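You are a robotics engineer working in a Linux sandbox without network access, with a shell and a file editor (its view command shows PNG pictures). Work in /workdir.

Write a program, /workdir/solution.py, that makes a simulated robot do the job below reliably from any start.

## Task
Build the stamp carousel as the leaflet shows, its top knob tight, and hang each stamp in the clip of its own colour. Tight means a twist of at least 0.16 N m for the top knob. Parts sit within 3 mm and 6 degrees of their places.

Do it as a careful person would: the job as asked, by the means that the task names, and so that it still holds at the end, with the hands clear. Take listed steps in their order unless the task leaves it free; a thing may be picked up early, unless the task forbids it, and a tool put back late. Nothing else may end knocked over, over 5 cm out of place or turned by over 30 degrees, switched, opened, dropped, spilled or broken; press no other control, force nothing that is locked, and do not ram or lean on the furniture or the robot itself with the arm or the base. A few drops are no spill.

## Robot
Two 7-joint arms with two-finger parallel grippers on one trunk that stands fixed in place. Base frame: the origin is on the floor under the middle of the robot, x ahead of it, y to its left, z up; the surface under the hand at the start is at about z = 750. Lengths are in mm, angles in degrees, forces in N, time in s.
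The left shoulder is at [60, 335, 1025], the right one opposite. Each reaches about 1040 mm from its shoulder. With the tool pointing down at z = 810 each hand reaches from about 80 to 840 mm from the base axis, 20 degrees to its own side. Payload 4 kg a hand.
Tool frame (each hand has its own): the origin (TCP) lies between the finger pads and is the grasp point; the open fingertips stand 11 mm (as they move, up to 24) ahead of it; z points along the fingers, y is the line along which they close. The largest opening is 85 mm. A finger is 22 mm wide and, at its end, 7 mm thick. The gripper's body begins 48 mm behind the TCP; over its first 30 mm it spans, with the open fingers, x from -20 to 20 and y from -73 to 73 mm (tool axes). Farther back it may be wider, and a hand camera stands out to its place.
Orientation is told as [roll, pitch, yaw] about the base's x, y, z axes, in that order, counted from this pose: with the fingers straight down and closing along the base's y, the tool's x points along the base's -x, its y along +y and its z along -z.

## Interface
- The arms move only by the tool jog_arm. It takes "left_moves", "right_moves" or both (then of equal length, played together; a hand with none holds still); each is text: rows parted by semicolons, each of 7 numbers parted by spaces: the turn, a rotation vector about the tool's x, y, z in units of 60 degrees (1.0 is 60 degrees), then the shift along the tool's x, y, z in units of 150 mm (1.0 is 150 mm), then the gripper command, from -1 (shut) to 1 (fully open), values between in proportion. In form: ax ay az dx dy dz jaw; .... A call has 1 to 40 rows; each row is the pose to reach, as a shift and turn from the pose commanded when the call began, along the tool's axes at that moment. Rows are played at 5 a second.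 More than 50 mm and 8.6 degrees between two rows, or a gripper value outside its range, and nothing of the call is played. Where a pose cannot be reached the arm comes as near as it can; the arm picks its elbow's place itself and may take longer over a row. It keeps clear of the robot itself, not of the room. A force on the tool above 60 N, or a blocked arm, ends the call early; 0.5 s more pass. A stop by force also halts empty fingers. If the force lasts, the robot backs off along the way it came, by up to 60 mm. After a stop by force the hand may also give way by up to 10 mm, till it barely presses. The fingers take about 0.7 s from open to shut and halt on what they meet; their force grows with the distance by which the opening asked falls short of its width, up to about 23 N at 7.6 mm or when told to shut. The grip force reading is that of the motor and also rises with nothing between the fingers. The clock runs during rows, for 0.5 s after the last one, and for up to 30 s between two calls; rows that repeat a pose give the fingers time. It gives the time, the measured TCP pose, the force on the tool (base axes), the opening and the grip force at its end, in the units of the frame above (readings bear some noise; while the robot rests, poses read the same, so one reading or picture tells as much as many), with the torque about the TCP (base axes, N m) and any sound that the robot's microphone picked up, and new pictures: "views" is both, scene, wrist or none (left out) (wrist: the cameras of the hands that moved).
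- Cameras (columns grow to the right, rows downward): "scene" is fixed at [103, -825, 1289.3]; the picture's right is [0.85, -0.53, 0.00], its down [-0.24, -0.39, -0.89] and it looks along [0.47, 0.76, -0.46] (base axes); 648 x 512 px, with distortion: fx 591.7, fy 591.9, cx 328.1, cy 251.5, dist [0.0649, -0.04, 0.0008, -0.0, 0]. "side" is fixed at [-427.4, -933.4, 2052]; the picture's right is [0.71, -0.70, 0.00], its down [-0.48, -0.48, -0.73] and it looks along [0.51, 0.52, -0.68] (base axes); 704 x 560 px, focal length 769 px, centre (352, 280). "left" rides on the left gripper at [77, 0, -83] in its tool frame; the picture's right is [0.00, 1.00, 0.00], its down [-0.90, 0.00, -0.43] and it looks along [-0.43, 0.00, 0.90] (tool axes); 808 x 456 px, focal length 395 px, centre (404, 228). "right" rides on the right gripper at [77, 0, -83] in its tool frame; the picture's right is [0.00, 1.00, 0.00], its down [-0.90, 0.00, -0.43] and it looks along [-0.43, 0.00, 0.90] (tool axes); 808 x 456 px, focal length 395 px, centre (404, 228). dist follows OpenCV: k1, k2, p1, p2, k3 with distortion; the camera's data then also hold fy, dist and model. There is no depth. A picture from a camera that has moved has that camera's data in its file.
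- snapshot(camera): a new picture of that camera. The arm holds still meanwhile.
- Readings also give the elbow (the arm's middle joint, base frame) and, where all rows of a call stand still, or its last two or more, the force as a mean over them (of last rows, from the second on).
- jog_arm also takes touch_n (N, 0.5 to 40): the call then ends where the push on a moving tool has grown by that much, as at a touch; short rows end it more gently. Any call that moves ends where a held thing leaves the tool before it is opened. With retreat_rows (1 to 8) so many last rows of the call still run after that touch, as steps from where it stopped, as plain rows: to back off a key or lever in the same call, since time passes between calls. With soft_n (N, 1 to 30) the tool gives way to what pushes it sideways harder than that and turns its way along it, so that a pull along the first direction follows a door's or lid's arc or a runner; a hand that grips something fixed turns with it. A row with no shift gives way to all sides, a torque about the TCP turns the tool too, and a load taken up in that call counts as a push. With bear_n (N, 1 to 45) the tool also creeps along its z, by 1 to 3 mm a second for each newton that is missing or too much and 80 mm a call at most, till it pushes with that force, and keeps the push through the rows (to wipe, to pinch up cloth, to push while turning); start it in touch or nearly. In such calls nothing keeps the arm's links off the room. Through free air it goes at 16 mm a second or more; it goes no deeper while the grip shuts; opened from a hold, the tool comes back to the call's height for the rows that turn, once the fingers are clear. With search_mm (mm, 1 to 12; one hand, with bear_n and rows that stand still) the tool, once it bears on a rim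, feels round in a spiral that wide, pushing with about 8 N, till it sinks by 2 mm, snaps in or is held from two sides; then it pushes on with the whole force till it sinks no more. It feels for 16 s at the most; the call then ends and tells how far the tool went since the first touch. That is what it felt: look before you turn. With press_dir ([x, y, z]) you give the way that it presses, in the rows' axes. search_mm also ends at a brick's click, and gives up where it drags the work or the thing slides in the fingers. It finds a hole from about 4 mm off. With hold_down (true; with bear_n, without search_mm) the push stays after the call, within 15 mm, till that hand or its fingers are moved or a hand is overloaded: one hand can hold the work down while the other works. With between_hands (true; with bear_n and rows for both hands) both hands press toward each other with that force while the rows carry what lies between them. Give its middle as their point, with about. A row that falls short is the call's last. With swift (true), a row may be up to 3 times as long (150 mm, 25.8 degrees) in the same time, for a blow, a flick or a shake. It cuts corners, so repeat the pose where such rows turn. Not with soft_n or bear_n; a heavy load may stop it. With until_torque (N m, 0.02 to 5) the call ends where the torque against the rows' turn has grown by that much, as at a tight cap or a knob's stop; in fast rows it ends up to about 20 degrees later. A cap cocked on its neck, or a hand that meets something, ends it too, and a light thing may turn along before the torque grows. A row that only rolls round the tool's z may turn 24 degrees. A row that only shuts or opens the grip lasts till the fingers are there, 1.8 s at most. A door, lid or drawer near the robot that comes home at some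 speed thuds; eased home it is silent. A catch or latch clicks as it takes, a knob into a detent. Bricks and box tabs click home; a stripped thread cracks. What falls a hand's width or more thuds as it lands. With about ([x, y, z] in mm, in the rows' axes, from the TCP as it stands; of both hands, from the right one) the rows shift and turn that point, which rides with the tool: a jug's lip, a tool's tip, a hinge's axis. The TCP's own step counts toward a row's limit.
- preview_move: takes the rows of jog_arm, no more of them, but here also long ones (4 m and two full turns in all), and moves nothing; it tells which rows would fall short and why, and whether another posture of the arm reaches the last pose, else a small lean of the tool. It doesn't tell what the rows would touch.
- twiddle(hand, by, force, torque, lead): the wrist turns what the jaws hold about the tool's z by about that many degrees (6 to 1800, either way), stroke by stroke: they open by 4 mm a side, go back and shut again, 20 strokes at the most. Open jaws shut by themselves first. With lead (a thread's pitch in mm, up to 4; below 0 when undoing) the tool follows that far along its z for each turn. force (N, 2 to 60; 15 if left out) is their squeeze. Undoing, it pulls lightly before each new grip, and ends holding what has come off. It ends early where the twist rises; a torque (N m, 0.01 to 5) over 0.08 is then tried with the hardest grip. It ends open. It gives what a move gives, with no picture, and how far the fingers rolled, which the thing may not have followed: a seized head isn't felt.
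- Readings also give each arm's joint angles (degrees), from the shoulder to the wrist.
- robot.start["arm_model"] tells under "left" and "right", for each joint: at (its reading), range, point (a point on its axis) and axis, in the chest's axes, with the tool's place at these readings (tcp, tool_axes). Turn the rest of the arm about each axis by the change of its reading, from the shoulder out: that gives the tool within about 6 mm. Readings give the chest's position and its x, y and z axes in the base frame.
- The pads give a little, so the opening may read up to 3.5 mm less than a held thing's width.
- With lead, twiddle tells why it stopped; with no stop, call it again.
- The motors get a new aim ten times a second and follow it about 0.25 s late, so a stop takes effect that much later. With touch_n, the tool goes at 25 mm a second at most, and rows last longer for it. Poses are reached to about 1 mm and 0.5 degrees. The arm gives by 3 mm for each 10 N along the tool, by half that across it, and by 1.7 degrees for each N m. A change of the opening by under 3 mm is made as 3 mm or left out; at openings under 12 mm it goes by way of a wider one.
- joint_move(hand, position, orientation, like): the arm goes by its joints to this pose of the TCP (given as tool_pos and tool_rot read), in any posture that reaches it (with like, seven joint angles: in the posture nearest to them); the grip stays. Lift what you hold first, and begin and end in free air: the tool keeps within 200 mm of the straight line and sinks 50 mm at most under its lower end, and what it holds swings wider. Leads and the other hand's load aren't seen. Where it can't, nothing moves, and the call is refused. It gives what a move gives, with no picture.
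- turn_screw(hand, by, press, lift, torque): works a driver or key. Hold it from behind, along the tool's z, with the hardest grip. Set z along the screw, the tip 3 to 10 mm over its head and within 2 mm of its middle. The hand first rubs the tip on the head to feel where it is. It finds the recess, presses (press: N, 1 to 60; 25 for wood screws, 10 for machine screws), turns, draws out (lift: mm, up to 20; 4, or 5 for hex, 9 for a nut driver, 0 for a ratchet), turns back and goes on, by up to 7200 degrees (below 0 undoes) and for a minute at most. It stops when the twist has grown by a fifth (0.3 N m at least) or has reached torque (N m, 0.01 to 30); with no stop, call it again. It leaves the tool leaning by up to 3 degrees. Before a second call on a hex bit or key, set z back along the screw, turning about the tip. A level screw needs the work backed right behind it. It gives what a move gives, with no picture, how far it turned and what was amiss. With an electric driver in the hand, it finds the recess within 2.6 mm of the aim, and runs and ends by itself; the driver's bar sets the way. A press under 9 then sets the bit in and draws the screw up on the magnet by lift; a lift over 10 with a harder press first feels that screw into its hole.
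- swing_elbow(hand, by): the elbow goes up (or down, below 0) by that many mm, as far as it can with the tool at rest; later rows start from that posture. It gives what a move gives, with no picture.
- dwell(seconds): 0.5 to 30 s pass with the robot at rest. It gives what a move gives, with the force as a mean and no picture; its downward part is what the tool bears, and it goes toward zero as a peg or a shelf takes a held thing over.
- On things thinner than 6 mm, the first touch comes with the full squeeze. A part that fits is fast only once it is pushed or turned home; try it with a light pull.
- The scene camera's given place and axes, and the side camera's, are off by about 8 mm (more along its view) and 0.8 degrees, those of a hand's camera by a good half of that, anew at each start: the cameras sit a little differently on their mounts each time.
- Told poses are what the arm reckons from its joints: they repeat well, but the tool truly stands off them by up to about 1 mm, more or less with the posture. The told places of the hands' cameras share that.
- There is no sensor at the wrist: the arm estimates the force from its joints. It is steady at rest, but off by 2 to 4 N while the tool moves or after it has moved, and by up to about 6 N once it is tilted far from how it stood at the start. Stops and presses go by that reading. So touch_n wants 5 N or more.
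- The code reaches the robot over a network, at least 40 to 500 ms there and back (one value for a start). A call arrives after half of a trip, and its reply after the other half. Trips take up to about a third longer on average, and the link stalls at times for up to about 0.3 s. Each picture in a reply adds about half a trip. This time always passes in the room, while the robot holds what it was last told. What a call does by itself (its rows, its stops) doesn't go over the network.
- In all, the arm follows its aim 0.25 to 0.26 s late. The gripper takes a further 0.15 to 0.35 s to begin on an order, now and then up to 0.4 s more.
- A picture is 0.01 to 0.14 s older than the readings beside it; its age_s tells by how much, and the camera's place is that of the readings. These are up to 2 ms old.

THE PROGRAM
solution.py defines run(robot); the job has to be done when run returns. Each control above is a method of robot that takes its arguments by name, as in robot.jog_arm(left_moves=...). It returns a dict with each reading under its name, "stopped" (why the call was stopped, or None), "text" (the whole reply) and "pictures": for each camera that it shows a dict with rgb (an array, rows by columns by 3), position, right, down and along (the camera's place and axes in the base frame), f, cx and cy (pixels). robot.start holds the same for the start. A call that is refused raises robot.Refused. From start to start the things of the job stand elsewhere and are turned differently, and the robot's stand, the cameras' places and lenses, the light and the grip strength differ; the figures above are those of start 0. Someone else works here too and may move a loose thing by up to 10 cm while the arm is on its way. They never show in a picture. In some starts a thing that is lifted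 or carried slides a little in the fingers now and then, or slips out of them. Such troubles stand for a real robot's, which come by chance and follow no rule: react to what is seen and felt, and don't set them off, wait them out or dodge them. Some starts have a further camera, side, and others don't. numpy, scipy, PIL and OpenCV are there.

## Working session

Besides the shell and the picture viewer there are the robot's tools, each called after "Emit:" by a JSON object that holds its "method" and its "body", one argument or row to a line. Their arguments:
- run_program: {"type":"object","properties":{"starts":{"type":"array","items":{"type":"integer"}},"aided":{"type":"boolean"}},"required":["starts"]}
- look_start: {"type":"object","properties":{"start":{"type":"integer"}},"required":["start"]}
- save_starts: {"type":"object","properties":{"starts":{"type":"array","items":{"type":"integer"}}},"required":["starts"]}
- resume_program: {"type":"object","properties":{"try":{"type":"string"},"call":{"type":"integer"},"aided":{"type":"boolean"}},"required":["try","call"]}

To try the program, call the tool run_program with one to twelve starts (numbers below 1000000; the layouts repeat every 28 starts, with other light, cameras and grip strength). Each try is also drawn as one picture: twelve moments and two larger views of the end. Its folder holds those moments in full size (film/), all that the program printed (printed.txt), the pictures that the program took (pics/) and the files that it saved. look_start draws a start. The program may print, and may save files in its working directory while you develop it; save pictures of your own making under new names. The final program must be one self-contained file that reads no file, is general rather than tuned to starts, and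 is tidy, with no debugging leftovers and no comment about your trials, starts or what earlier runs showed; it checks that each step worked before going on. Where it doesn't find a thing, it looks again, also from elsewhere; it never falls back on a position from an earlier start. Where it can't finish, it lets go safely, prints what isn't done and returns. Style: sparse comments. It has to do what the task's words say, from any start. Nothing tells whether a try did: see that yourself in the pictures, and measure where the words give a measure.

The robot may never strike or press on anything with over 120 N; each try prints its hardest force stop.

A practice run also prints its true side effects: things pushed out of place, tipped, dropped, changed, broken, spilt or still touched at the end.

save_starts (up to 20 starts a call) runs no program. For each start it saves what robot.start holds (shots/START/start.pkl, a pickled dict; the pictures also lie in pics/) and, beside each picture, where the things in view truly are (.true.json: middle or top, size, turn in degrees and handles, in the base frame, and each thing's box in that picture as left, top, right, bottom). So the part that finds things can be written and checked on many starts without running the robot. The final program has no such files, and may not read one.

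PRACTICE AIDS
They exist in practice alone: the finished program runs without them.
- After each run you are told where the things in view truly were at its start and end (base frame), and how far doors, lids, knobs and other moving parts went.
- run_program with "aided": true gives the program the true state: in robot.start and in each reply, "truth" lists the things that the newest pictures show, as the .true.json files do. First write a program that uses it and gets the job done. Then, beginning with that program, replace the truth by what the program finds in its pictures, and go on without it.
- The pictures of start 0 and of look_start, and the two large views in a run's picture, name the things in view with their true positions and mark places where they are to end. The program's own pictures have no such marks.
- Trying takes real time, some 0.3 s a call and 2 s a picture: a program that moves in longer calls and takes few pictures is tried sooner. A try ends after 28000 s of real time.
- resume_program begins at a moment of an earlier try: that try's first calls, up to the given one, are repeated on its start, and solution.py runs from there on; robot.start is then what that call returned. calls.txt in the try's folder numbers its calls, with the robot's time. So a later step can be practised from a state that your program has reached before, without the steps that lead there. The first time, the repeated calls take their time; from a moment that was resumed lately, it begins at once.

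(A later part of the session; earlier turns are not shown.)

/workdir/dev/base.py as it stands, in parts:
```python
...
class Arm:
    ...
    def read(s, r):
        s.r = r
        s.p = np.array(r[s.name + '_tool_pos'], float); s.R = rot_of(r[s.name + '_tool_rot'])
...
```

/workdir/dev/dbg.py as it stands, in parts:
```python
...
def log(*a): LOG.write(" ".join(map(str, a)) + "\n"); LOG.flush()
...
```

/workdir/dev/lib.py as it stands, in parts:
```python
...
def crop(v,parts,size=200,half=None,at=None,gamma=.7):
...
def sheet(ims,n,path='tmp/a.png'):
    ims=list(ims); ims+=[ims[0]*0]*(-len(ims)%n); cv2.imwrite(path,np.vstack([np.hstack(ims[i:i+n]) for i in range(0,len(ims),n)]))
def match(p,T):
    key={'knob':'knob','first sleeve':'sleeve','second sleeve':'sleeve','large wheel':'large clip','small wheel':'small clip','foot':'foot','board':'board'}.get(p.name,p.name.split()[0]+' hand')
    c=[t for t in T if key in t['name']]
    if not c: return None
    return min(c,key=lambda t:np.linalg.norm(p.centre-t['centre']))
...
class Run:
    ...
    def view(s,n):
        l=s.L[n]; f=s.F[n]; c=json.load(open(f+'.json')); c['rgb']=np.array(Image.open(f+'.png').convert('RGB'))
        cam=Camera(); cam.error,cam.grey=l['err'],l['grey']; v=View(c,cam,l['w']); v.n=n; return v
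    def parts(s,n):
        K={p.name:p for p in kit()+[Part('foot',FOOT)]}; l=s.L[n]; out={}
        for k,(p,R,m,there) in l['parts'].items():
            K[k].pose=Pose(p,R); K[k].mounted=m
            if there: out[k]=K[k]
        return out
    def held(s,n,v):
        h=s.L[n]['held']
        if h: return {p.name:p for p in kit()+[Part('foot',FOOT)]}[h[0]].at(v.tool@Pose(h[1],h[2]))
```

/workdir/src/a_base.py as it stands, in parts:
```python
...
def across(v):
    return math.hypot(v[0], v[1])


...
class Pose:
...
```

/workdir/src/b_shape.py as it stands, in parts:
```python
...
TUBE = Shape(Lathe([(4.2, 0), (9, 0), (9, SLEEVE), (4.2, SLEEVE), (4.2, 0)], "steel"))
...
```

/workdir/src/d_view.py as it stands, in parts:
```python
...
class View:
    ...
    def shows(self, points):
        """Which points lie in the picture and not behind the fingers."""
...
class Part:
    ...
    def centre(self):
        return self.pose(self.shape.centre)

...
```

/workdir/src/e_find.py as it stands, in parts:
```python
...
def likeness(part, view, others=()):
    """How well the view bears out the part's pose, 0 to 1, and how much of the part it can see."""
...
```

```bash
cd /workdir; grep -n -A42 'pick second sleeve left lean 90 tilt 58 cam 53' runs/021_start45/log.txt | cut -c1-170; echo; grep -n -B8 -A12 'could not rise' runs/021_start51/log.txt | cut -c1-190; echo; grep -n -B6 -A3 'slipped' runs/021_start*/log.txt | cut -c16-190
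```

```text
928:== pick second sleeve left lean 90 tilt 58 cam 53 [340.8  30.6 758.3]
929-#851 1887 r jog_ [349.9  42.9 907.7] miss [ 0.2 -0.1  0.3] 0.3 F[-1 -1 -1] w26.8 
930-#852 1890 r join [ 315.1 -327.8 1060. ] miss [ 0.3 -0.3  0.3] 0.2 F[-1  2  0] w26.8 
931-#853 1893 l join [368.1  66.3 867. ] miss [ 0.1 -0.4 -0.3] 0.2 F[ 1 -2  2] w84.7 
932-#855 1894 l jog_ [368.1  66.3 816.1] miss [-0.1  0.2  0.3] 0.3 F[ 1 -1  1] w29.9 
933-#856 1895 l jog_ [368.1  66.3 816.1] miss [0.  0.2 0.4] 0.2 F[ 1 -1  1] w29.9 
934-#858 1896 l jog_ [360.7  57.4 797.5] miss [-0.6  0.4 -0.3] 0.4 F[ 2 -1  1] w29.9 
935-#859 1898 l jog_ to10 [352.8  46.7 776.3] miss [-0.6 -0.2 -0.2] 0.4 F[ 2 -1  0] w29.9 
936-#860 1899 l jog_ [352.8  46.7 776.3] miss [-0.1  0.8 -0.1] 0.4 F[ 2 -1  0] w16.7 
937-    moved [-0.8 -0.8 -1.5 -0.5 -0.4 -0. ]
938-#861 1900 l jog_ [352.8  46.7 788.3] miss [-0.3  0.6 -0.1] 0.3 F[ 1 -1  0] w16.7 
939-#862 1901 l jog_ [352.8  46.7 846.3] miss [ 0.2  0.5 -0.1] 0.3 F[2 0 0] w16.7 
940-    hold second sleeve True 0.76 [1.3 0.1 3.9] [ 0.1 21.8 -0.8] label 0.00
941-== put_down cpu 160 wall 2721
942-#864 1903 l jog_ [352.8  46.7 888.6] miss [ 0.3  0.7 -0.1] 0.4 F[ 1 -2  0] w16.7 
943-#865 1909 l join [350.4  31.6 898.5] miss [-0.3  0.6  0.2] 0.2 F[ 0 -2  2] w16.7 
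944-#866 1911 l jog_ [350.4  31.6 841.5] miss [ 0.5 -0.2  0.6] 0.3 F[-1 -2  2] w16.7 
945-    hold second sleeve True 0.75 [0.2 0.1 0. ] [ 0.   0.2 -0.3] label 0.00
946-#868 1912 l jog_ [350.4  31.7 814.5] miss [-0.2 -0.5  0.5] 0.3 F[-1 -2  2] w16.7 
947-#869 1913 l jog_ to6 [350.4  31.7 805.5] miss [ 0.6 -0.9  0.3] 0.2 F[ 0 -3  2] w16.7 
948-#870 1914 l jog_ [350.4  31.7 805.5] miss [ 0.6 -0.9  0.4] 0.2 F[ 0 -3  2] w26.8 
949-#871 1915 l jog_ [323.9  33.6 841.9] miss [0.3 0.  0.2] 0.3 F[ 0 -2  2] w26.8 
950-== hunt cpu 160 wall 2746
951-#873 1916 l jog_ [323.9  33.6 867.1] miss [ 0.2 -0.4  0.5] 0.1 F[ 0 -3  2] w26.8 
952-#874 1931 l join [353.3  30.8 982. ] miss [0.1 0.  0.3] 0.2 F[2 0 0] w26.8 
953-#875 1933 l jog_ [353.3  30.8 982. ] miss [0.2 0.  0.3] 0.2 F[2 0 0] w84.7 
954-#877 1938 l join [365.2  11.  982. ] miss [ 0.1 -0.1  0.5] 0.3 F[2 1 1] w85.1 
955-#879 1944 l join [389.1  28.4 982. ] miss [ 1.  -0.8  0.5] 0.1 F[ 1 -1  0] w85.1 
956-    found second sleeve NOT
957-#881 1956 l join [307.4 146.4 982. ] miss [ 0.3 -0.7  0.6] 0.3 F[1 0 1] w85.1 
958-#883 1959 l join [447.4 146.4 982. ] miss [-0.1  0.1  0.4] 0.1 F[1 0 0] w85.1 
959-#885 1965 l join [460.4  13.4 982. ] miss [-0.   0.  -0.3] 0.1 F[ 1 -2  0] w85.1 
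960-#887 1967 l join [460.4 183.4 982. ] miss [-0.   0.6  0.3] 0.2 F[2 0 1] w85.1 
961-#889 1972 l join [573.4 146.4 982. ] miss [-0.2 -0.5  0.2] 0.3 F[0 0 0] w84.7 
962-#891 1977 l join [460.4 219.4 982. ] miss [-0.5 -0.1 -0.3] 0.1 F[ 2 -2  1] w85.1 
963-    found second sleeve [ 419.2 -188.   765.7] lean 90 yaw -176 0.70 label 0.00
964-== make_room cpu 164 wall 2840
965-== pick teal stamp right lean 0 tilt 0 cam 117 [ 429.3 -286.5  782.6]
966-#893 1992 l join [ 311.4  335.2 1060. ] miss [-0.5  0.   0.3] 0.3 F[ 1 -1  1] w85.1 
967-#894 1998 r join [ 429.3 -286.6  864.7] miss [ 0.3 -0.3 -0. ] 0.2 F[-1  0 -1] w26.4 
968-#895 2000 r jog_ [ 429.3 -286.6  861.9] miss [-0.5  0.1 -0.3] 0.1 F[ 0 -1  0] w34.3 
969-#896 2001 r jog_ [ 429.3 -286.6  861.9] miss [-0.4  0.1 -0.2] 0.2 F[ 0 -1  0] w34.3 
970-#898 2002 r jog_ [ 430.1 -285.4  843. ] miss [0.1 0.7 0.2] 0.1 F[-2  0  0] w34.8 

911-    hold yellow stamp True 0.75 [-0.1  0.   0. ] [ 0.1  0.2 -0.7] label 20.00
912-    foot True 0.66 [429.9  44.8 749.4] [-0.1 -0.4 -0.2] | l 0.72 yaw -1.6 lean 3.7
913-== hang cpu 121 wall 2426
914-#814 1667 l jog_ to8 [432.8 137.8 866.4] miss [0.1 0.3 0.4] 0.3 F[-1  0  0] w24.9 
915-#815 1669 l jog_ to10 [432.  108.9 866.4] miss [-0.3 -0.  -0.3] 0.2 F[-1  1  0] w0.0 stopped in row 1 (left hand): the held thing left the tool; 
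916-!! hang: the yellow stamp slipped out of the fingers
917-== hunt cpu 121 wall 2431
918-#816 1670 l jog_ [431.8 108.8 907.7] miss [  0.5   0.  -25. ] 0.1 F[ 0 -1 -1] w0.0 stopped in row 1 (left hand): the held thing left the tool; 
919:!! hunt: the left hand could not rise
920-== hunt cpu 121 wall 2433
921-#817 1675 l join [413.9 106.  982. ] miss [ 0.1 -0.5  0.4] 0.3 F[ 0  0 -2] w0.0 
922-#818 1676 l jog_ [413.9 106.  982. ] miss [ 0.1 -0.6  0.2] 0.3 F[ 0  0 -2] w85.1 
923-#820 1682 l join [431.3  90.7 982. ] miss [ 0.2 -0.2 -0. ] 0.3 F[-1  0  0] w85.1 
924-#822 1688 l join [448.8 114.4 982. ] miss [-0.2  0.  -0.1] 0.1 F[ 0 -1  0] w85.1 
925-    found yellow stamp NOT
926-#824 1703 l join [348.2 259.9 982. ] miss [-0.3  0.4  0.1] 0.1 F[ 0 -2 -1] w85.1 
927-#826 1705 l join [488.2 259.9 982. ] miss [ 0.4 -0.1 -0. ] 0.2 F[-2 -2  0] w85.1 
928-#828 1711 l join [501.2 126.9 982. ] miss [ 0.3 -0.6 -0.3] 0.2 F[0 0 0] w85.1 
929-#830 1713 l join [501.2 296.9 982. ] miss [-0.1  0.6  0.6] 0.2 F[-2 -2 -1] w85.1 
930-#832 1719 l join [614.2 259.9 982. ] miss [ 0.1 -0.8  0.3] 0.2 F[-2 -1  0] w85.1 
931-#834 1724 l join [501.2 332.9 982. ] miss [ 0.1 -0.4  0.8] 0.4 F[ 0 -1 -2] w85.1 

1/log.txt-512-#440 820 r jog_ [ 308.8 -386.5  799.7] miss [-0.4  0.3 -0.1] 0.2 F[ 2  0 -2] w30.0 
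1/log.txt-513-#441 821 r jog_ [ 308.8 -386.5  857.7] miss [0.3 0.1 0.9] 0.2 F[ 2  0 -2] w30.0 
1/log.txt-514-    hold knob True 0.80 [ 0.6 -0.  -0. ] [ 0.4 -1.3  0.3] label 0.00
1/log.txt-515-== approach cpu 76 wall 1363
1/log.txt-516-#443 822 r jog_ [ 308.8 -386.5  881.2] miss [ 0.2 -0.2  0.7] 0.1 F[ 1  1 -1] w30.0 
1/log.txt-517-#444 829 r join [462.2  20.  975. ] miss [  16.1 -161.7  -28.9] 82.0 F[ 0  2 -2] w0.0 stopped (right hand): the held thing left the tool; the comm
1/log.txt:518:!! approach: the knob slipped out of the fingers
1/log.txt-519-== hunt cpu 77 wall 1374
1/log.txt-520-#445 837 r join [ 460.5 -141.8  982. ] miss [-0.2  0.2  0.4] 0.3 F[ 1  1 -1] w0.0 
1/log.txt-521-#446 838 r jog_ [ 460.5 -141.8  982. ] miss [ 0.1  0.1 -0.1] 0.1 F[ 0  1 -1] w85.1 

1/log.txt-270-    hold red stamp True 0.60 [ 3.3  0.1 -5. ] [  1.2 -38.7   3.2] label 4.00
1/log.txt-271-    foot True 0.74 [429.3  45.1 750.6] [-0.7  0.   1.3] | l 0.72 yaw -0.0 lean 0.3
1/log.txt-272-#230 486 l jog_ [523.8  45.  905.8] miss [-0.3 -0.2  0.2] 0.3 F[-1  0 -1] w24.9 
1/log.txt-273-!! hang: the red stamp did not enter its clip
1/log.txt-274-== put_down cpu 43 wall 780
1/log.txt-275-#231 498 l join [554.8 190.8 900.9] miss [7.6 4.  2.5] 19.0 F[ 0 -1  1] w0.0 stopped (left hand): the held thing left the tool; the comma
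1/log.txt:276:!! put_down: the red stamp slipped out of the fingers
1/log.txt-277-== hunt cpu 44 wall 800
1/log.txt-278-#232 503 l join [554.4 202.9 982. ] miss [-0.1 -0.3  0.4] 0.2 F[-1  0  0] w0.0 
1/log.txt-279-#233 504 l jog_ [554.4 202.9 982. ] miss [-0.1 -0.3 -0.1] 0.1 F[-1  0 -1] w85.1 

1/log.txt-859-#765 1567 l jog_ [496.  388.6 832.5] miss [-0.3  0.1  0.4] 0.2 F[-1 -1 -2] w24.9 
1/log.txt-860-#766 1568 l jog_ [496.  388.6 890.5] miss [0.1 0.3 0.2] 0.2 F[ 0 -2 -1] w24.9 
1/log.txt-861-    hold yellow stamp True 0.74 [0.1 0.  0. ] [-0.4  0.2  0.5] label 20.00
1/log.txt-862-== approach cpu 115 wall 2300
1/log.txt-863-#768 1569 l jog_ [496.  388.6 913.5] miss [ 0.3 -0.2  0.9] 0.2 F[ 0 -2 -1] w24.9 
1/log.txt-864-#769 1571 l join [433.1 138.1 953.9] miss [ 49.8 126.2 -21.7] 60.4 F[-1 -5  0] w0.0 stopped (left hand): the held thing left the tool; the comma
1/log.txt:865:!! approach: the yellow stamp slipped out of the fingers
1/log.txt-866-== hunt cpu 115 wall 2305
1/log.txt-867-#770 1581 l join [462.9 268.3 982. ] miss [ 0.4  0.2 -0. ] 0.2 F[-1 -2 -1] w0.0 
1/log.txt-868-#771 1583 l jog_ [462.9 268.3 982. ] miss [ 0.4  0.2 -0. ] 0.2 F[-1 -3 -1] w85.1 

1/log.txt-910-#812 1664 l jog_ [433.2 138.4 897.1] miss [0.6 0.  0.2] 0.2 F[ 0 -1 -1] w24.9 
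1/log.txt-911-    hold yellow stamp True 0.75 [-0.1  0.   0. ] [ 0.1  0.2 -0.7] label 20.00
1/log.txt-912-    foot True 0.66 [429.9  44.8 749.4] [-0.1 -0.4 -0.2] | l 0.72 yaw -1.6 lean 3.7
1/log.txt-913-== hang cpu 121 wall 2426
1/log.txt-914-#814 1667 l jog_ to8 [432.8 137.8 866.4] miss [0.1 0.3 0.4] 0.3 F[-1  0  0] w24.9 
1/log.txt-915-#815 1669 l jog_ to10 [432.  108.9 866.4] miss [-0.3 -0.  -0.3] 0.2 F[-1  1  0] w0.0 stopped in row 1 (left hand): the held thing left the tool; 
1/log.txt:916:!! hang: the yellow stamp slipped out of the fingers
1/log.txt-917-== hunt cpu 121 wall 2431
1/log.txt-918-#816 1670 l jog_ [431.8 108.8 907.7] miss [  0.5   0.  -25. ] 0.1 F[ 0 -1 -1] w0.0 stopped in row 1 (left hand): the held thing left the tool; 
1/log.txt-919-!! hunt: the left hand could not rise

1/log.txt-1356-#1208 2366 r jog_ [ 415.6 -119.7  801.1] miss [0.1 0.  0. ] 0.2 F[ 1  1 -2] w29.7 
1/log.txt-1357-#1209 2367 r jog_ [ 415.6 -119.7  859.1] miss [-0.1 -0.3  0.1] 0.2 F[ 0  2 -2] w29.7 
1/log.txt-1358-    hold knob True 0.76 [0.4 0.1 0. ] [ 0.1 -1.1  2.8] label 0.00
1/log.txt-1359-== approach cpu 161 wall 3352
1/log.txt-1360-#1211 2368 r jog_ [ 415.6 -119.7  881.2] miss [-0.5 -0.2  0. ] 0.2 F[0 1 0] w29.7 
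1/log.txt-1361-#1212 2370 r join [431.6  43.7 994.1] miss [  5.2 -73.6 -55.7] 20.3 F[-1  2  0] w0.0 stopped (right hand): the held thing left the tool; the comm
1/log.txt:1362:!! approach: the knob slipped out of the fingers
1/log.txt-1363-== hunt cpu 161 wall 3357
1/log.txt-1364-#1213 2374 r join [418.6 -29.8 982. ] miss [ 0.2 -0.3 -0.1] 0.3 F[1 2 0] w0.0 
1/log.txt-1365-#1214 2376 r jog_ [418.6 -29.8 982. ] miss [ 0.1 -0.1 -0.2] 0.2 F[0 1 2] w85.1 
```

```bash
cd /workdir; export OMP_NUM_THREADS=1 OPENBLAS_NUM_THREADS=1; cat > tmp/v.py <<'E'
exec(open('dev/lib.py').read())
R=Run('021_start45'); ims=[]
ns=[n for n in R.L if 845<=n<=873]; print(ns)
for a,n in zip(ns,ns[1:]+[876]):
    v=R.view(n); h=R.held(n,v); P=R.parts(n)
    p=h or P.get('second sleeve') or R.parts(857)['second sleeve']
    ims.append(crop(v,[p],380,half=50))
    if h: 
        pass
sheet(ims,4)
E
python tmp/v.py
```

```text
[845, 850, 854, 857, 863, 867, 872]
```

View /workdir/tmp/a.png

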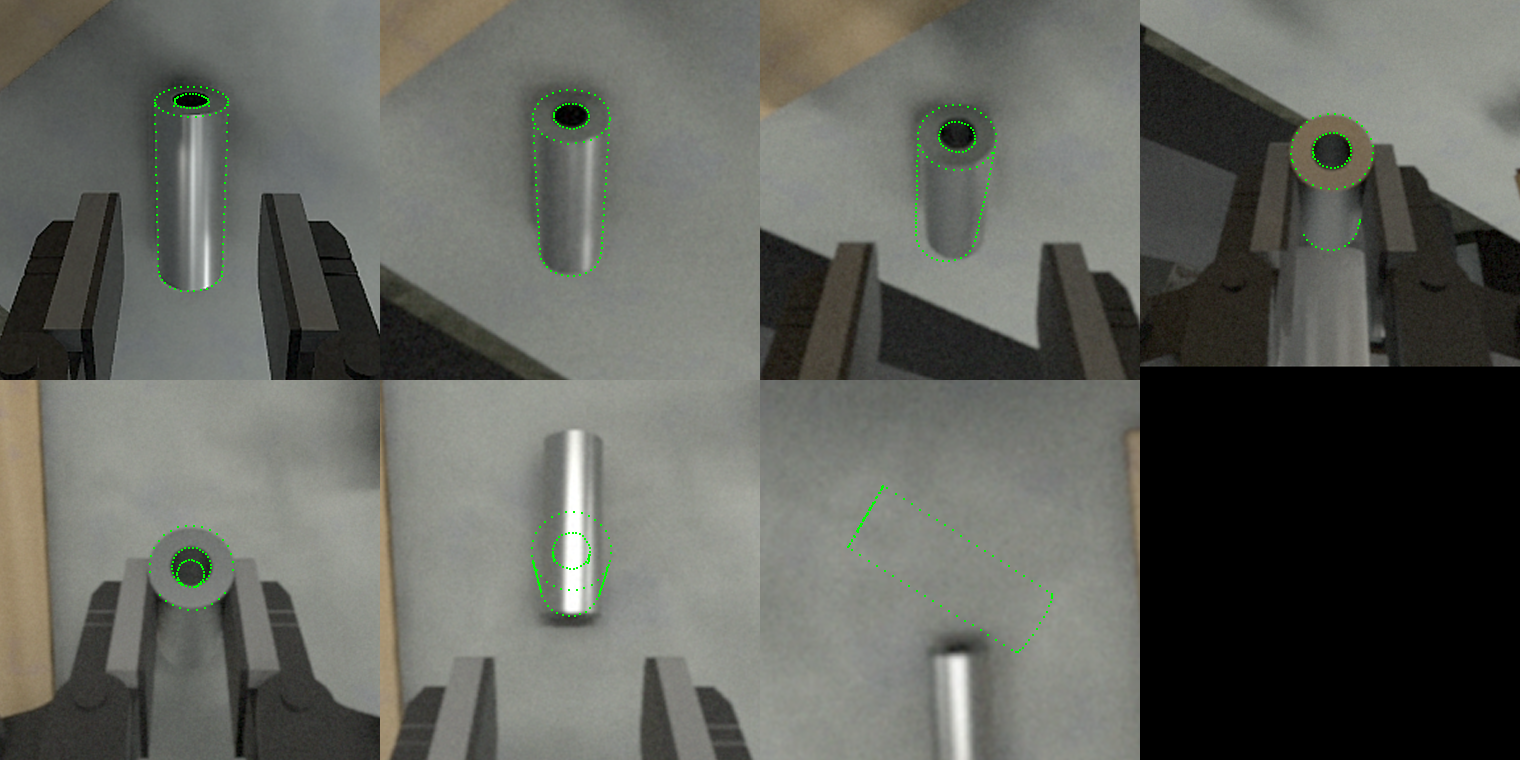

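```bash
cd /workdir; cat > tmp/h.py <<'E'
import re,glob,numpy as np
for f in sorted(glob.glob('runs/02*/log.txt')):
    last='';n=''
    for l in open(f):
        if l.startswith('=='): last=l.split(' cpu')[0].strip()[:60]
        if l.startswith('#'): n=l.split()[0]
        m=re.match(r'\s+hold (.*) (True|False) (\S+) \[(.*?)\] \[(.*?)\]',l)
        if m:
            t=np.array(m[4].split(),float); r=np.array(m[5].split(),float)
            if (abs(t).max()>1.5 or abs(r[:2]).max()>3 or abs(r[2])>5) and not (r[1]<-25) : print(f[9:16],n,m[1],m[3],t,r,last)
E
python tmp/h.py
```

```text
start19 #57 first sleeve 0.84 [ 1.8 -0.  -0.8] [ 0.  -0.5  3.6] == pick first sleeve left lean 0 tilt 0 cam 12 [504.5 229.1 
start19 #120 blue stamp 0.67 [-0.1  0.  -0.7] [   0.5   -0.  -179.8] == pick blue stamp left lean 0 tilt 0 cam 71 [390.6 275.1 78
start19 #123 blue stamp 0.56 [ 0.  -0.   0.5] [-10.8  -0.5 179.5] == approach
start19 #147 blue stamp 0.60 [-0.5 -0.   0.6] [ 0.2 -5.7  0.2] == pick blue stamp left lean 0 tilt 0 cam -15 [490.2 224.9 7
start19 #157 blue stamp 0.56 [ 0.3  0.  -2.5] [-0.1 -0.1  1.6] == approach
start19 #334 orange stamp 0.59 [-0.1  0.  -0.1] [-0.2 -0.5 16.4] == pick orange stamp right lean 0 tilt 0 cam -111 [ 335.  -3
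start19 #436 teal stamp 0.62 [ 0.4 -0.  -1.1] [-0.1 -0.  14.8] == approach
start19 #482 purple stamp 0.54 [ 0.7 -0.  -1. ] [  0.1  -0.6 -12.7] == pick purple stamp right lean 0 tilt 0 cam 52 [ 398.7 -265
start19 #555 orange stamp 0.30 [-0.3 -0.   0.1] [-0.2  0.1 13.3] == put_down
start28 #306 second sleeve 0.80 [ 0.9 -0.   0. ] [-0.1 -0.4 -5.7] == pick second sleeve left lean 0 tilt 0 cam -144 [475.  164
start28 #375 knob 0.79 [ 0.2 -0.1 -0.1] [ 0.  -3.4 -1.8] == put_down
start31 #191 yellow stamp 0.69 [ 0.1  0.1 -1.4] [-0.1 -7.4 -1.2] == put_down
start31 #239 yellow stamp 0.69 [-0.7 -0.  -0.1] [-0.3  0.5 -6.6] == approach
start31 #464 knob 0.76 [-0.  0.  0.] [-0.   0.2 -5.5] == approach
start31 #549 purple stamp 0.59 [ 1.2 -0.1 -1.3] [ 0.1  3.6 -0.4] == pick purple stamp right lean 92 tilt 58 cam 167 [ 441.5 -
start31 #666 purple stamp 0.61 [ 3.  -0.1  0.8] [-0.3 16.2  0.3] == pick purple stamp right lean 93 tilt 58 cam -71 [ 445.5 -
start31 #756 purple stamp 0.63 [-0.  -0.   0.1] [-0.   3.6  1.7] == put_down
start31 #883 teal stamp 0.67 [-0.8 -0.1  1.3] [-0.6 -6.  -0.7] == pick teal stamp right lean 92 tilt 58 cam 106 [ 309.6 -11
start45 #206 yellow stamp 0.69 [ 0.2  0.6 -0.7] [-0.3 -4.7 -4.9] == put_down
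start45 #230 yellow stamp 0.67 [ 2.4 -0.1 -3.8] [ 0.1 13.  -1.2] == pick yellow stamp left lean 92 tilt 58 cam -154 [490.5 19
start45 #299 yellow stamp 0.67 [-1.1  0.1  1.8] [-0.1 -0.2  0.5] == put_down
start45 #388 yellow stamp 0.68 [ 2.   0.  -1.9] [-0.1 -1.1  3.2] == put_down
start45 #478 yellow stamp 0.69 [-0.7  0.   1.8] [-0.   5.6  0.3] == put_down
start45 #862 second sleeve 0.76 [1.3 0.1 3.9] [ 0.1 21.8 -0.8] == pick second sleeve left lean 90 tilt 58 cam 53 [340.8  30
start51 #60 first sleeve 0.60 [2.3 0.  0. ] [ 0.1 -0.6 -4. ] == pick first sleeve left lean 0 tilt 0 cam -130 [651.6 147.
start51 #292 red stamp 0.70 [ 0.4  0.1 -0.3] [  0.4 -18.    1.2] == pick red stamp left lean 109 tilt -115 cam -119 [601.3 27
start51 #346 red stamp 0.72 [ 5.9  0.2 -4.9] [ 0.1  7.3 -1.4] == put_down
start51 #431 blue stamp 0.72 [-0.2  0.  -0. ] [0.2 0.  5.7] == approach
start51 #540 green stamp 0.72 [ 3.7  0.1 -3.6] [-0.  -2.1 -2.4] == put_down
start51 #597 green stamp 0.73 [ 6.   0.2 -5.4] [0.  3.  0.9] == approach
start51 #606 green stamp 0.60 [-10.    0.3  11.5] [ -0.4 -11.2  -2.6] == put_down
start51 #684 green stamp 0.73 [ 3.5 -0.  -3. ] [-0.1  2.8  1.9] == put_down
start51 #741 green stamp 0.72 [ 6.   0.1 -5.7] [ 0.  -0.4  4.1] == put_down
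start51 #790 yellow stamp 0.73 [-2.6 -0.2  4.1] [-0.1 -1.3 -0.1] == put_down
start51 #951 red stamp 0.72 [ 4.   0.1 -3.6] [ 0.   3.8 -1.3] == put_down
start51 #1045 green stamp 0.70 [-0.1  0.1 -0. ] [-0.1  0.2  7.7] == approach
start51 #1047 green stamp 0.72 [0.5 0.  3.4] [-0.2 -0.2  2.2] == approach
start51 #1152 second sleeve 0.79 [ 1.2  0.  -2. ] [0.  2.3 0. ] == put_down
start51 #1172 second sleeve 0.82 [0. 0. 0.] [ 0.   0.  -5.1] == approach
```

```bash
cd /workdir; cat dev/t_hold.py; echo ------; cat dev/t_find.py; echo ------; cat dev/dry.py; cat dev/sub.py; grep -n 'second sleeve' runs/021_start31/log.txt | cut -c1-150 | head -12
```

```text
exec(open('/workdir/dev/lib.py').read())
def minima(h,v,waist):
    res=[]
    for swing,shift in grid((0,6,-6,12,-12),(0,3,-3)):
      for reach in (WIDE_FIT,(3,2,2)):
        t=h.at(h.pose); Prior(t,[1]*6,pivot=waist).move(np.r_[-shift*UP,swing*v.tool.R[:,1]])
        fit([Prior(t,[3,.5,3,.7,5,8],v.tool.R,waist)],[v],reach); g=v.tool.inverse()@t.pose
        res.append((agreement(t,[v]),np.degrees(g.R[0,2]),*g(waist)[[0,2]]))
    out=[]
    for x in sorted(res,reverse=True):
        if all(abs(x[1]-y[1])>2 or abs(x[3]-y[3])>1.5 for y in out): out.append(x)
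    return 'first %.2f %.0f / %.2f %.0f || '%(*res[0][:2],*res[1][:2])+' | '.join('%.2f t%.0f x%.1f z%.1f'%o for o in out[:3])
r=Run('020')
for n,m in (121,121),(124,121),(126,121),(128,121),(148,148),(151,148),(153,148),(100,100),(105,100),(108,100),(183,178),(186,178),(251,243):
    v=r.view(n); h=r.held(m,v); read_label(h,[v],[]); print(n,'%.1f'%h.label,minima(h,v,r.L[m]['held'][3]))
------
exec(open('/workdir/dev/lib.py').read())
out=[]
for s in [int(a) for a in sys.argv[1:]] or LAY:
    V,C=load_views(s); T=truth_of(s); t0=time.time()
    for h in C: W=[v for v in V if v.hand==h]; calibrate_on_pads(W); balance_colours(W)
    sc,pose=find_foot(V); foot=Part('foot',FOOT,(),pose); B=find_boards(V)
    fit([Prior(p,[10,10,.3,.05,.05,5]) for p in [foot]+B],V,(8,5,3,2,2),calibrate=True)
    line='%d %.0fs foot %.2f'%(s,time.time()-t0,sc); known=[foot]; S={}
    for p in kit():
        t1=time.time(); S[p.name],p.pose=find(p,V,known); S[p.name]=(S[p.name],time.time()-t1)
        if p.pose is not None: known.append(p)
        else: line+=' MISSING '+p.name
    fit([Prior(p,[5,5,3,5,5,5]) for p in known[1:]]+[Prior(foot,[5,5,.3,.05,.05,.1])],V,(3,2,2),known,calibrate=True)
    for p in known[1:]:
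        t=match(p,T); e=p.centre-t['centre']; l=lean(p.pose.R); dl=l-t['tilt'] if p.shape is not TUBE else abs(wrap(l,180))-abs(wrap(t['tilt'],180))
        bad=np.linalg.norm(e)>2.5 or abs(dl)>4
        line+=' | %s %.2f %.0fs'%(p.name[:3],*S[p.name])+(' BAD %s %.0f'%(e.round(1),dl) if bad else '')
        if bad: out+=[crop(v,[p],190) for v in (best_views(p.centre,V,4)*4)[:4]]
    print(line,np.mean([p.centre-match(p,T)['centre'] for p in known],0),flush=True)
    pickle.dump(([(p.name,p.pose.p,p.pose.R) for p in known+B],{h:(c.error,c.grey) for h,c in C.items()}),open(f'tmp/found{s}.pkl','wb'))
if out: sheet(out,8,'tmp/a%d.png'%s)
------
import sys
exec(open('/workdir/dev/lib.py').read())
class Fake:
    class Refused(Exception): pass
    def __init__(s, lay):
        s.start=pickle.load(open(f'shots/{lay}/start.pkl','rb')); s.arms={}; s.n=0; s.low=99
    def bind(s, job):
        s.job=job
        for a in job.arms: s.arms[a.name]=dict(arm=a,q=a.joints.copy(),pose=a.tool,w=85.)
    def reply(s,**k):
        r=dict(stopped=None,text='',time=s.n,**k); s.n+=1
        for n,a in s.arms.items():
            r[n+'_joint angles']=a['q']; r[n+'_grip_width']=a['w']; r[n+'_ft_force']=np.zeros(3)
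            r[n+'_tool_pos']=a['pose'].p-a['arm'].offsets[0]; r[n+'_tool_rot']=Rotation.from_matrix(a['pose'].R@DOWN).as_euler('xyz',degrees=True)
        return r
    def jog_arm(s,left_moves=None,right_moves=None,**k):
        a=s.arms['left' if left_moves else 'right']; P=a['pose']
        for row in (left_moves or right_moves).split(';'):
            x=np.array(row.split(),float); g=P@Pose(x[3:6]*150,turn(x[:3]*60)); q=a['arm'].chain.follow(a['q'],g)
            if q is None or a['arm'].chain.margin(q)<0: print('   FALLS SHORT',g.p,a['q']); break
            a['q'],a['pose']=q,g; a['w']=42.5*(x[6]+1) if x[6]>-0.99 else s.gw
        return s.reply()
    def joint_move(s,hand,position,orientation,like):
        a=s.arms[hand]; a['q']=np.array(like); a['pose']=Pose(position+a['arm'].offsets[0],Rotation.from_euler('xyz',orientation,degrees=True).as_matrix()@DOWN); return s.reply()
    def twiddle(s,hand,**k):
        s.arms[hand]['w']=44; r=s.reply(**{'fingers rolled':10}); r['stopped']='torque asked'; return r
def dry(lay,edit=None):
    rb=Fake(lay); job=Job(rb); rb.bind(job); P,B=load_found(lay); T0=time.time()
    job.scene.set_boards(B); job.foot.pose=[p for p in P if p.name=='foot'][0].pose; job.scene.parts=[job.foot]
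    for p in P:
        if p.name!='foot': job.parts[p.name].pose=p.pose; job.scene.parts.append(job.parts[p.name])
    if edit: edit(job)
    _pick=job.pick; out=[]
    def pick(part,route,grip):
        rb.gw=grip.width; out.append('%s/%s%s t%.0f c%.0f'%(part.name[:4]+part.name.split()[-1][0],route.arm.name[0],'' if lean(part.pose.R)<5 else ' L%.0f'%lean(part.pose.R),grip.tilt(),route.cost)); return _pick(part,route,grip)
    job.pick=pick
    def hold(arm,view): arm.held.pose=arm.tool@arm.grip.pose; return True
    job.check_hold=hold; job.check_carousel=lambda v:True; job.doubted=lambda v,p:[]; job.find_carousel=lambda:[]
    def seated(part,views): part.mounted=True; return True
    job.seen_seated=seated
    def hunt():
        for p in job.missing(): print('   hunt',p.name); job.scene.parts.append(p)
    job.hunt=hunt
    f0=job.foot.pose.p
    try: job.prepare(); job.build()
    except Trouble as t: print('  TROUBLE',t)
    job.finish(); print(lay,'%.0fs'%(time.time()-T0),'calls',rb.n,f0[:2].round(),job.foot.pose.p[:2].round(),job.undone(),'|',', '.join(out),flush=True)
Arm.look=lambda s:None
def fit(*a,**k): pass
def agreement(*a,**k): return 1
if __name__=='__main__':
    for l in sys.argv[1:]: dry(int(l))
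def mk(lay):
    rb=Fake(lay); job=Job(rb); rb.bind(job); P,B=load_found(lay)
    job.scene.set_boards(B); job.foot.pose=[p for p in P if p.name=='foot'][0].pose; job.scene.parts=[job.foot]
    for p in P:
        if p.name!='foot': job.parts[p.name].pose=p.pose; job.scene.parts.append(job.parts[p.name])
    job.site=job.foot.pose.p
    return job
def sub(f,a,b,n=1):
    f='/workdir/src/'+f; s=open(f).read(); assert s.count(a)==n,(f,a,s.count(a)); open(f,'w').write(s.replace(a,b))
27:    found second sleeve [870.8 201.3 758.2] lean 90 yaw -95 0.61 label 0.00
384:!! make_room: there is no way to take the second sleeve
389:    found second sleeve [495.7 124.4 758.4] lean 90 yaw -91 0.73 label 0.00
391:== pick second sleeve left lean 90 tilt 58 cam 88 [495.7 124.4 758.4]
393:    doubted ['second sleeve']
394:!! pick: the second sleeve is no longer where it was
399:    found second sleeve NOT
406:    found second sleeve [490.9 116.  757.7] lean 90 yaw -96 0.58 label 0.00
408:== pick second sleeve left lean 90 tilt -90 cam -93 [490.9 116.  757.7]
418:    hold second sleeve True 0.62 [ 0.6 -0.   0.1] [ 0.   0.2 -0.2] label 0.00
423:    hold second sleeve True 0.54 [0.1 0.1 0. ] [-0.   0.3 -0. ] label 0.00
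429:== pick second sleeve left lean 90 tilt -45 cam -122 [490.  165.  766.2]
```

```bash
cd /workdir; export OMP_NUM_THREADS=1 OPENBLAS_NUM_THREADS=1; sed -n 384,424p runs/021_start31/log.txt | cut -c1-130; grep -A17 'START 3 ' all_truth.txt | grep sleeve; cat > tmp/v.py <<'E'
exec(open('dev/lib.py').read())
R=Run('021_start31'); ims=[]
ns=[n for n in R.L]; print(ns[:14],[n for n in ns if 320<n<370])
p=Part('s',TUBE,(),Pose([0,0,0])); 
for n in ns:
    P=R.parts(n)
    if 'second sleeve' in P and across(P['second sleeve'].centre-(495.7,124.4,0))<1: p=P['second sleeve']; break
for n in ns[:13]+[n for n in ns if 320<n<365]:
    v=R.view(n)
    if v.shows(p.centre[None])[0]:
        im=crop(v,[p],250,half=45); cv2.putText(im,'%d %.2f'%(n,likeness(p,v)[0]),(2,12),0,.5,(0,255,255)); ims.append(im)
sheet(ims,6)
E
python tmp/v.py
```

```text
!! make_room: there is no way to take the second sleeve
== hunt cpu 61 wall 994
#322 599 l join [661.6 208.7 982. ] miss [-0.   0.6  0.9] 0.2 F[ 0  1 -1] w85.1 
#324 614 l join [661.6 186.4 982. ] miss [-0.7  0.2  0.4] 0.2 F[ 1 -1  0] w85.1 
#326 620 l join [661.6 196.9 982. ] miss [ 0.4  0.2 -0. ] 0.2 F[ 1  0 -3] w85.1 
    found second sleeve [495.7 124.4 758.4] lean 90 yaw -91 0.73 label 0.00
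== make_room cpu 62 wall 1030
== pick second sleeve left lean 90 tilt 58 cam 88 [495.7 124.4 758.4]
#328 625 l join [497.2 169.4 867. ] miss [0.5 0.3 0.3] 0.3 F[ 2 -1 -1] w85.1 
    doubted ['second sleeve']
!! pick: the second sleeve is no longer where it was
== hunt cpu 63 wall 1039
#330 636 l join [478.3 119.6 982. ] miss [ 0.1 -0.1  0.2] 0.2 F[ 1 -1  0] w85.1 
#332 640 l join [497.4 106.5 982. ] miss [-0.3 -0.1  0.1] 0.4 F[ 2  0 -1] w85.1 
#334 647 l join [511.9 132.2 982. ] miss [-0.3 -0.2  0.1] 0.3 F[ 1  1 -1] w85.1 
    found second sleeve NOT
#336 661 l join [330.8 254.7 982. ] miss [ 0.   0.3 -0.2] 0.2 F[ 0  1 -3] w85.1 
#338 663 l join [470.8 254.7 982. ] miss [ 0.4 -0.2 -0.1] 0.4 F[ 0  1 -2] w85.1 
#340 669 l join [483.8 121.7 982. ] miss [0.  0.2 0.2] 0.3 F[ 1  2 -2] w85.1 
#342 671 l join [483.8 291.7 982. ] miss [-0.3  0.8  0.2] 0.2 F[2 1 0] w85.1 
#344 676 l join [596.8 254.7 982. ] miss [ 0.   0.2 -0. ] 0.2 F[ 0  1 -3] w85.1 
#346 681 l join [483.8 327.7 982. ] miss [-0.2 -0.2  0.2] 0.3 F[ 2  0 -4] w85.1 
    found second sleeve [490.9 116.  757.7] lean 90 yaw -96 0.58 label 0.00
== make_room cpu 67 wall 1115
== pick second sleeve left lean 90 tilt -90 cam -93 [490.9 116.  757.7]
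#348 692 l join [491.8 132.  864.6] miss [-0.3 -0.6  0.1] 0.3 F[ 2  0 -3] w85.1 
#350 694 l jog_ [491.8 132.  822.1] miss [-0.5  0.4 -0.5] 0.3 F[ 3  1 -1] w30.4 
#351 695 l jog_ [491.8 132.  822.1] miss [-0.4  0.3 -0.4] 0.3 F[ 3  2 -1] w30.4 
#353 696 l jog_ [491.9 131.6 802.4] miss [-0.6  0.1  0.1] 0.3 F[ 2  1 -1] w30.4 
#354 698 l jog_ to10 [491.9 131.9 777.4] miss [-0.2  0.2 -0. ] 0.2 F[ 2  0 -1] w30.4 
#355 700 l jog_ [491.9 131.9 777.4] miss [-0.2  0.2  0.2] 0.2 F[ 2  0 -1] w16.3 
    moved [-0.2  0.1 -0.2  0.7  0.  -0.3]
#356 701 l jog_ [491.9 131.9 789.4] miss [0.1 0.3 0.2] 0.2 F[ 1  0 -2] w16.3 
#357 702 l jog_ [491.9 131.9 847.4] miss [ 0.1 -0.   0.8] 0.2 F[ 1  3 -2] w16.3 
    hold second sleeve True 0.62 [ 0.6 -0.   0.1] [ 0.   0.2 -0.2] label 0.00
== put_down cpu 69 wall 1144
#359 703 l jog_ [491.9 131.9 870.7] miss [-0.4  0.1 -0.3] 0.2 F[ 2  3 -2] w16.3 
#360 706 l join [498.6 179.1 870.4] miss [-0.3 -0.3  0.7] 0.3 F[ 1  2 -2] w16.3 
#361 707 l jog_ [498.6 179.1 821.4] miss [-0.5 -0.4 -0.4] 0.3 F[ 2  1 -3] w16.3 
    hold second sleeve True 0.54 [0.1 0.1 0. ] [-0.   0.3 -0. ] label 0.00
#363 708 l jog_ [498.7 179.1 794.4] miss [-0.2 -0.4 -0.5] 0.2 F[ 2  0 -2] w16.3 
    spindle sleeve [426.0, -165.0, 784.0] [18.0, 18.0, 52.0] -93.0 0 [758.0, 810.0] 
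    spindle sleeve [491.0, 117.0, 758.0] [18.0, 18.0, 52.0] -3.0 90 [747.0, 770.0] 
[3, 5, 7, 9, 11, 13, 16, 18, 20, 22, 24, 26, 29, 32] [321, 323, 325, 327, 329, 331, 333, 335, 337, 339, 341, 343, 345, 347, 349, 352, 358, 362, 367]
```

View /workdir/tmp/a.png

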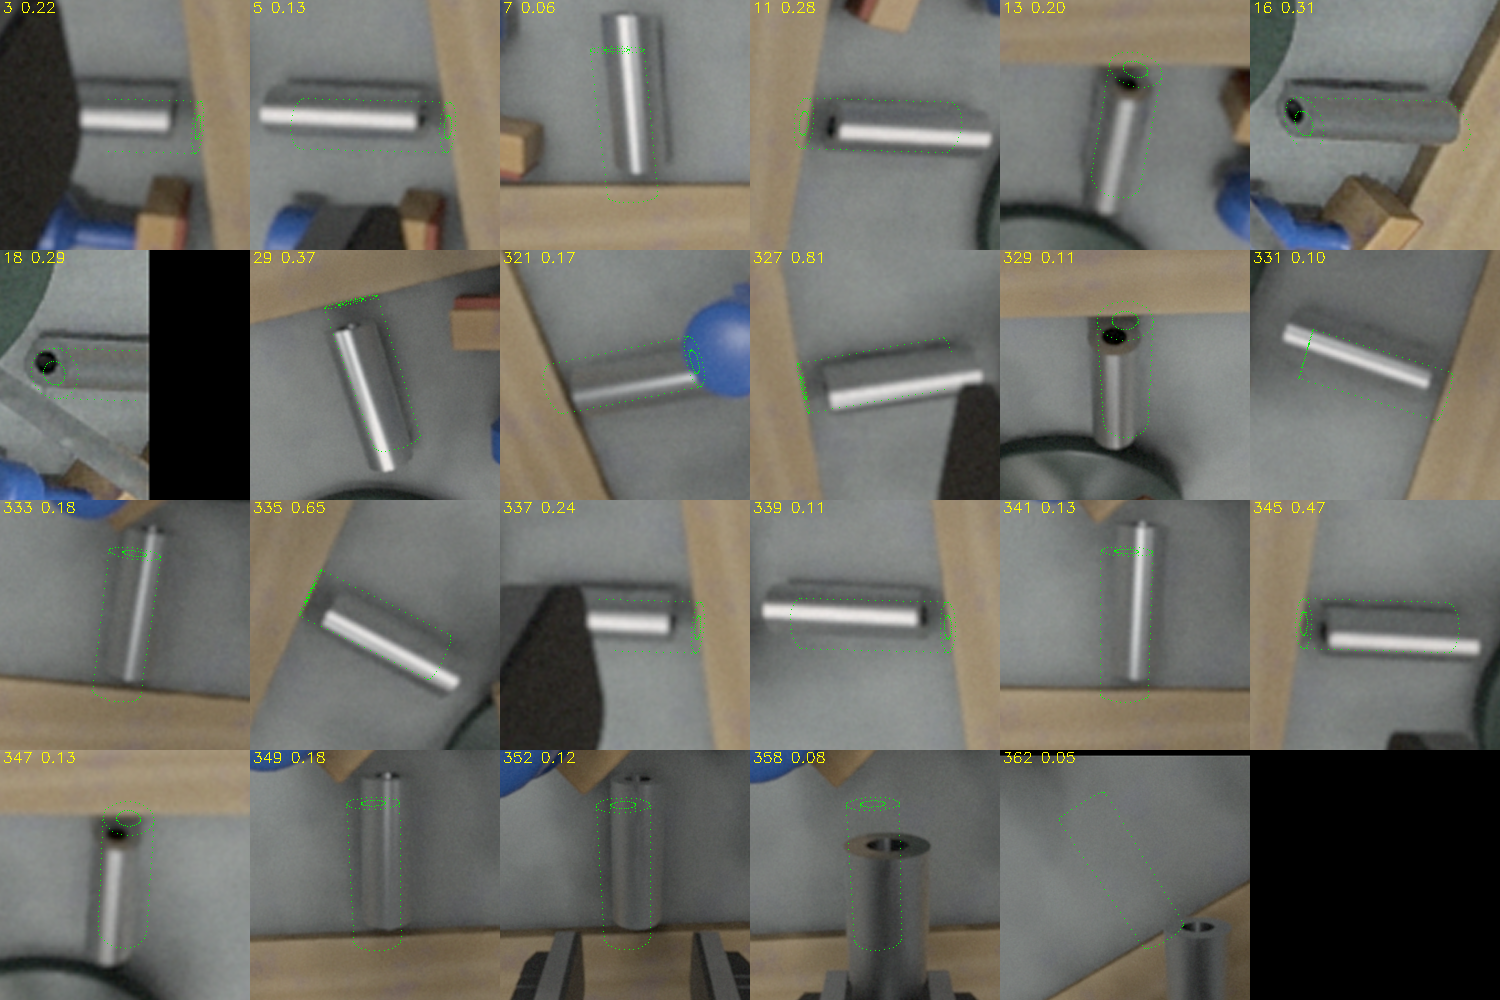

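```bash
cd /workdir; export OMP_NUM_THREADS=1 OPENBLAS_NUM_THREADS=1; cp -r src tmp/src_021; cat > dev/hold_data.py <<'E'
# hold pictures whose pre-fit pose is taken as true
exec(open('/workdir/dev/lib.py').read())
def samples(runs):
    for d in runs:
        R=Run(d); log=open(R.d+'/log.txt').read().split('\n'); ok=False; ns=sorted(R.L); last=0; step=''
        for l in log:
            if l.startswith('#'): last=int(l.split()[0][1:])
            if l.startswith('== pick'): ok=True; first=True
            if l.startswith('=='): step=l.split()[1]
            m=re.match(r'\s+hold (.*) (True|False) (\S+) \[(.*?)\] \[(.*?)\]',l)
            if m and ok:
                t=np.array(m[4].split(),float); r=np.array(m[5].split(),float); n=min(k for k in ns if k>last)
                if not R.L[n]['held']: continue
                yield R,n,step,t,r,float(m[3])
                if abs(r[:2]).max()>9: ok=False
if __name__=='__main__':
    S=list(samples(['021_start28','021_start31','021_start45','021_start51'])); print(len(S))
    import collections; print(collections.Counter((s[0].L[s[1]]['held'][0].split()[-1],s[2]) for s in S))
E
python dev/hold_data.py
```

```text
386
Counter({('stamp', 'pick'): 109, ('stamp', 'approach'): 106, ('stamp', 'hang'): 52, ('stamp', 'put_down'): 52, ('sleeve', 'pick'): 14, ('wheel', 'approach'): 13, ('sleeve', 'approach'): 11, ('knob', 'pick'): 8, ('wheel', 'pick'): 7, ('sleeve', 'put_down'): 6, ('knob', 'put_down'): 4, ('knob', 'approach'): 4})
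```

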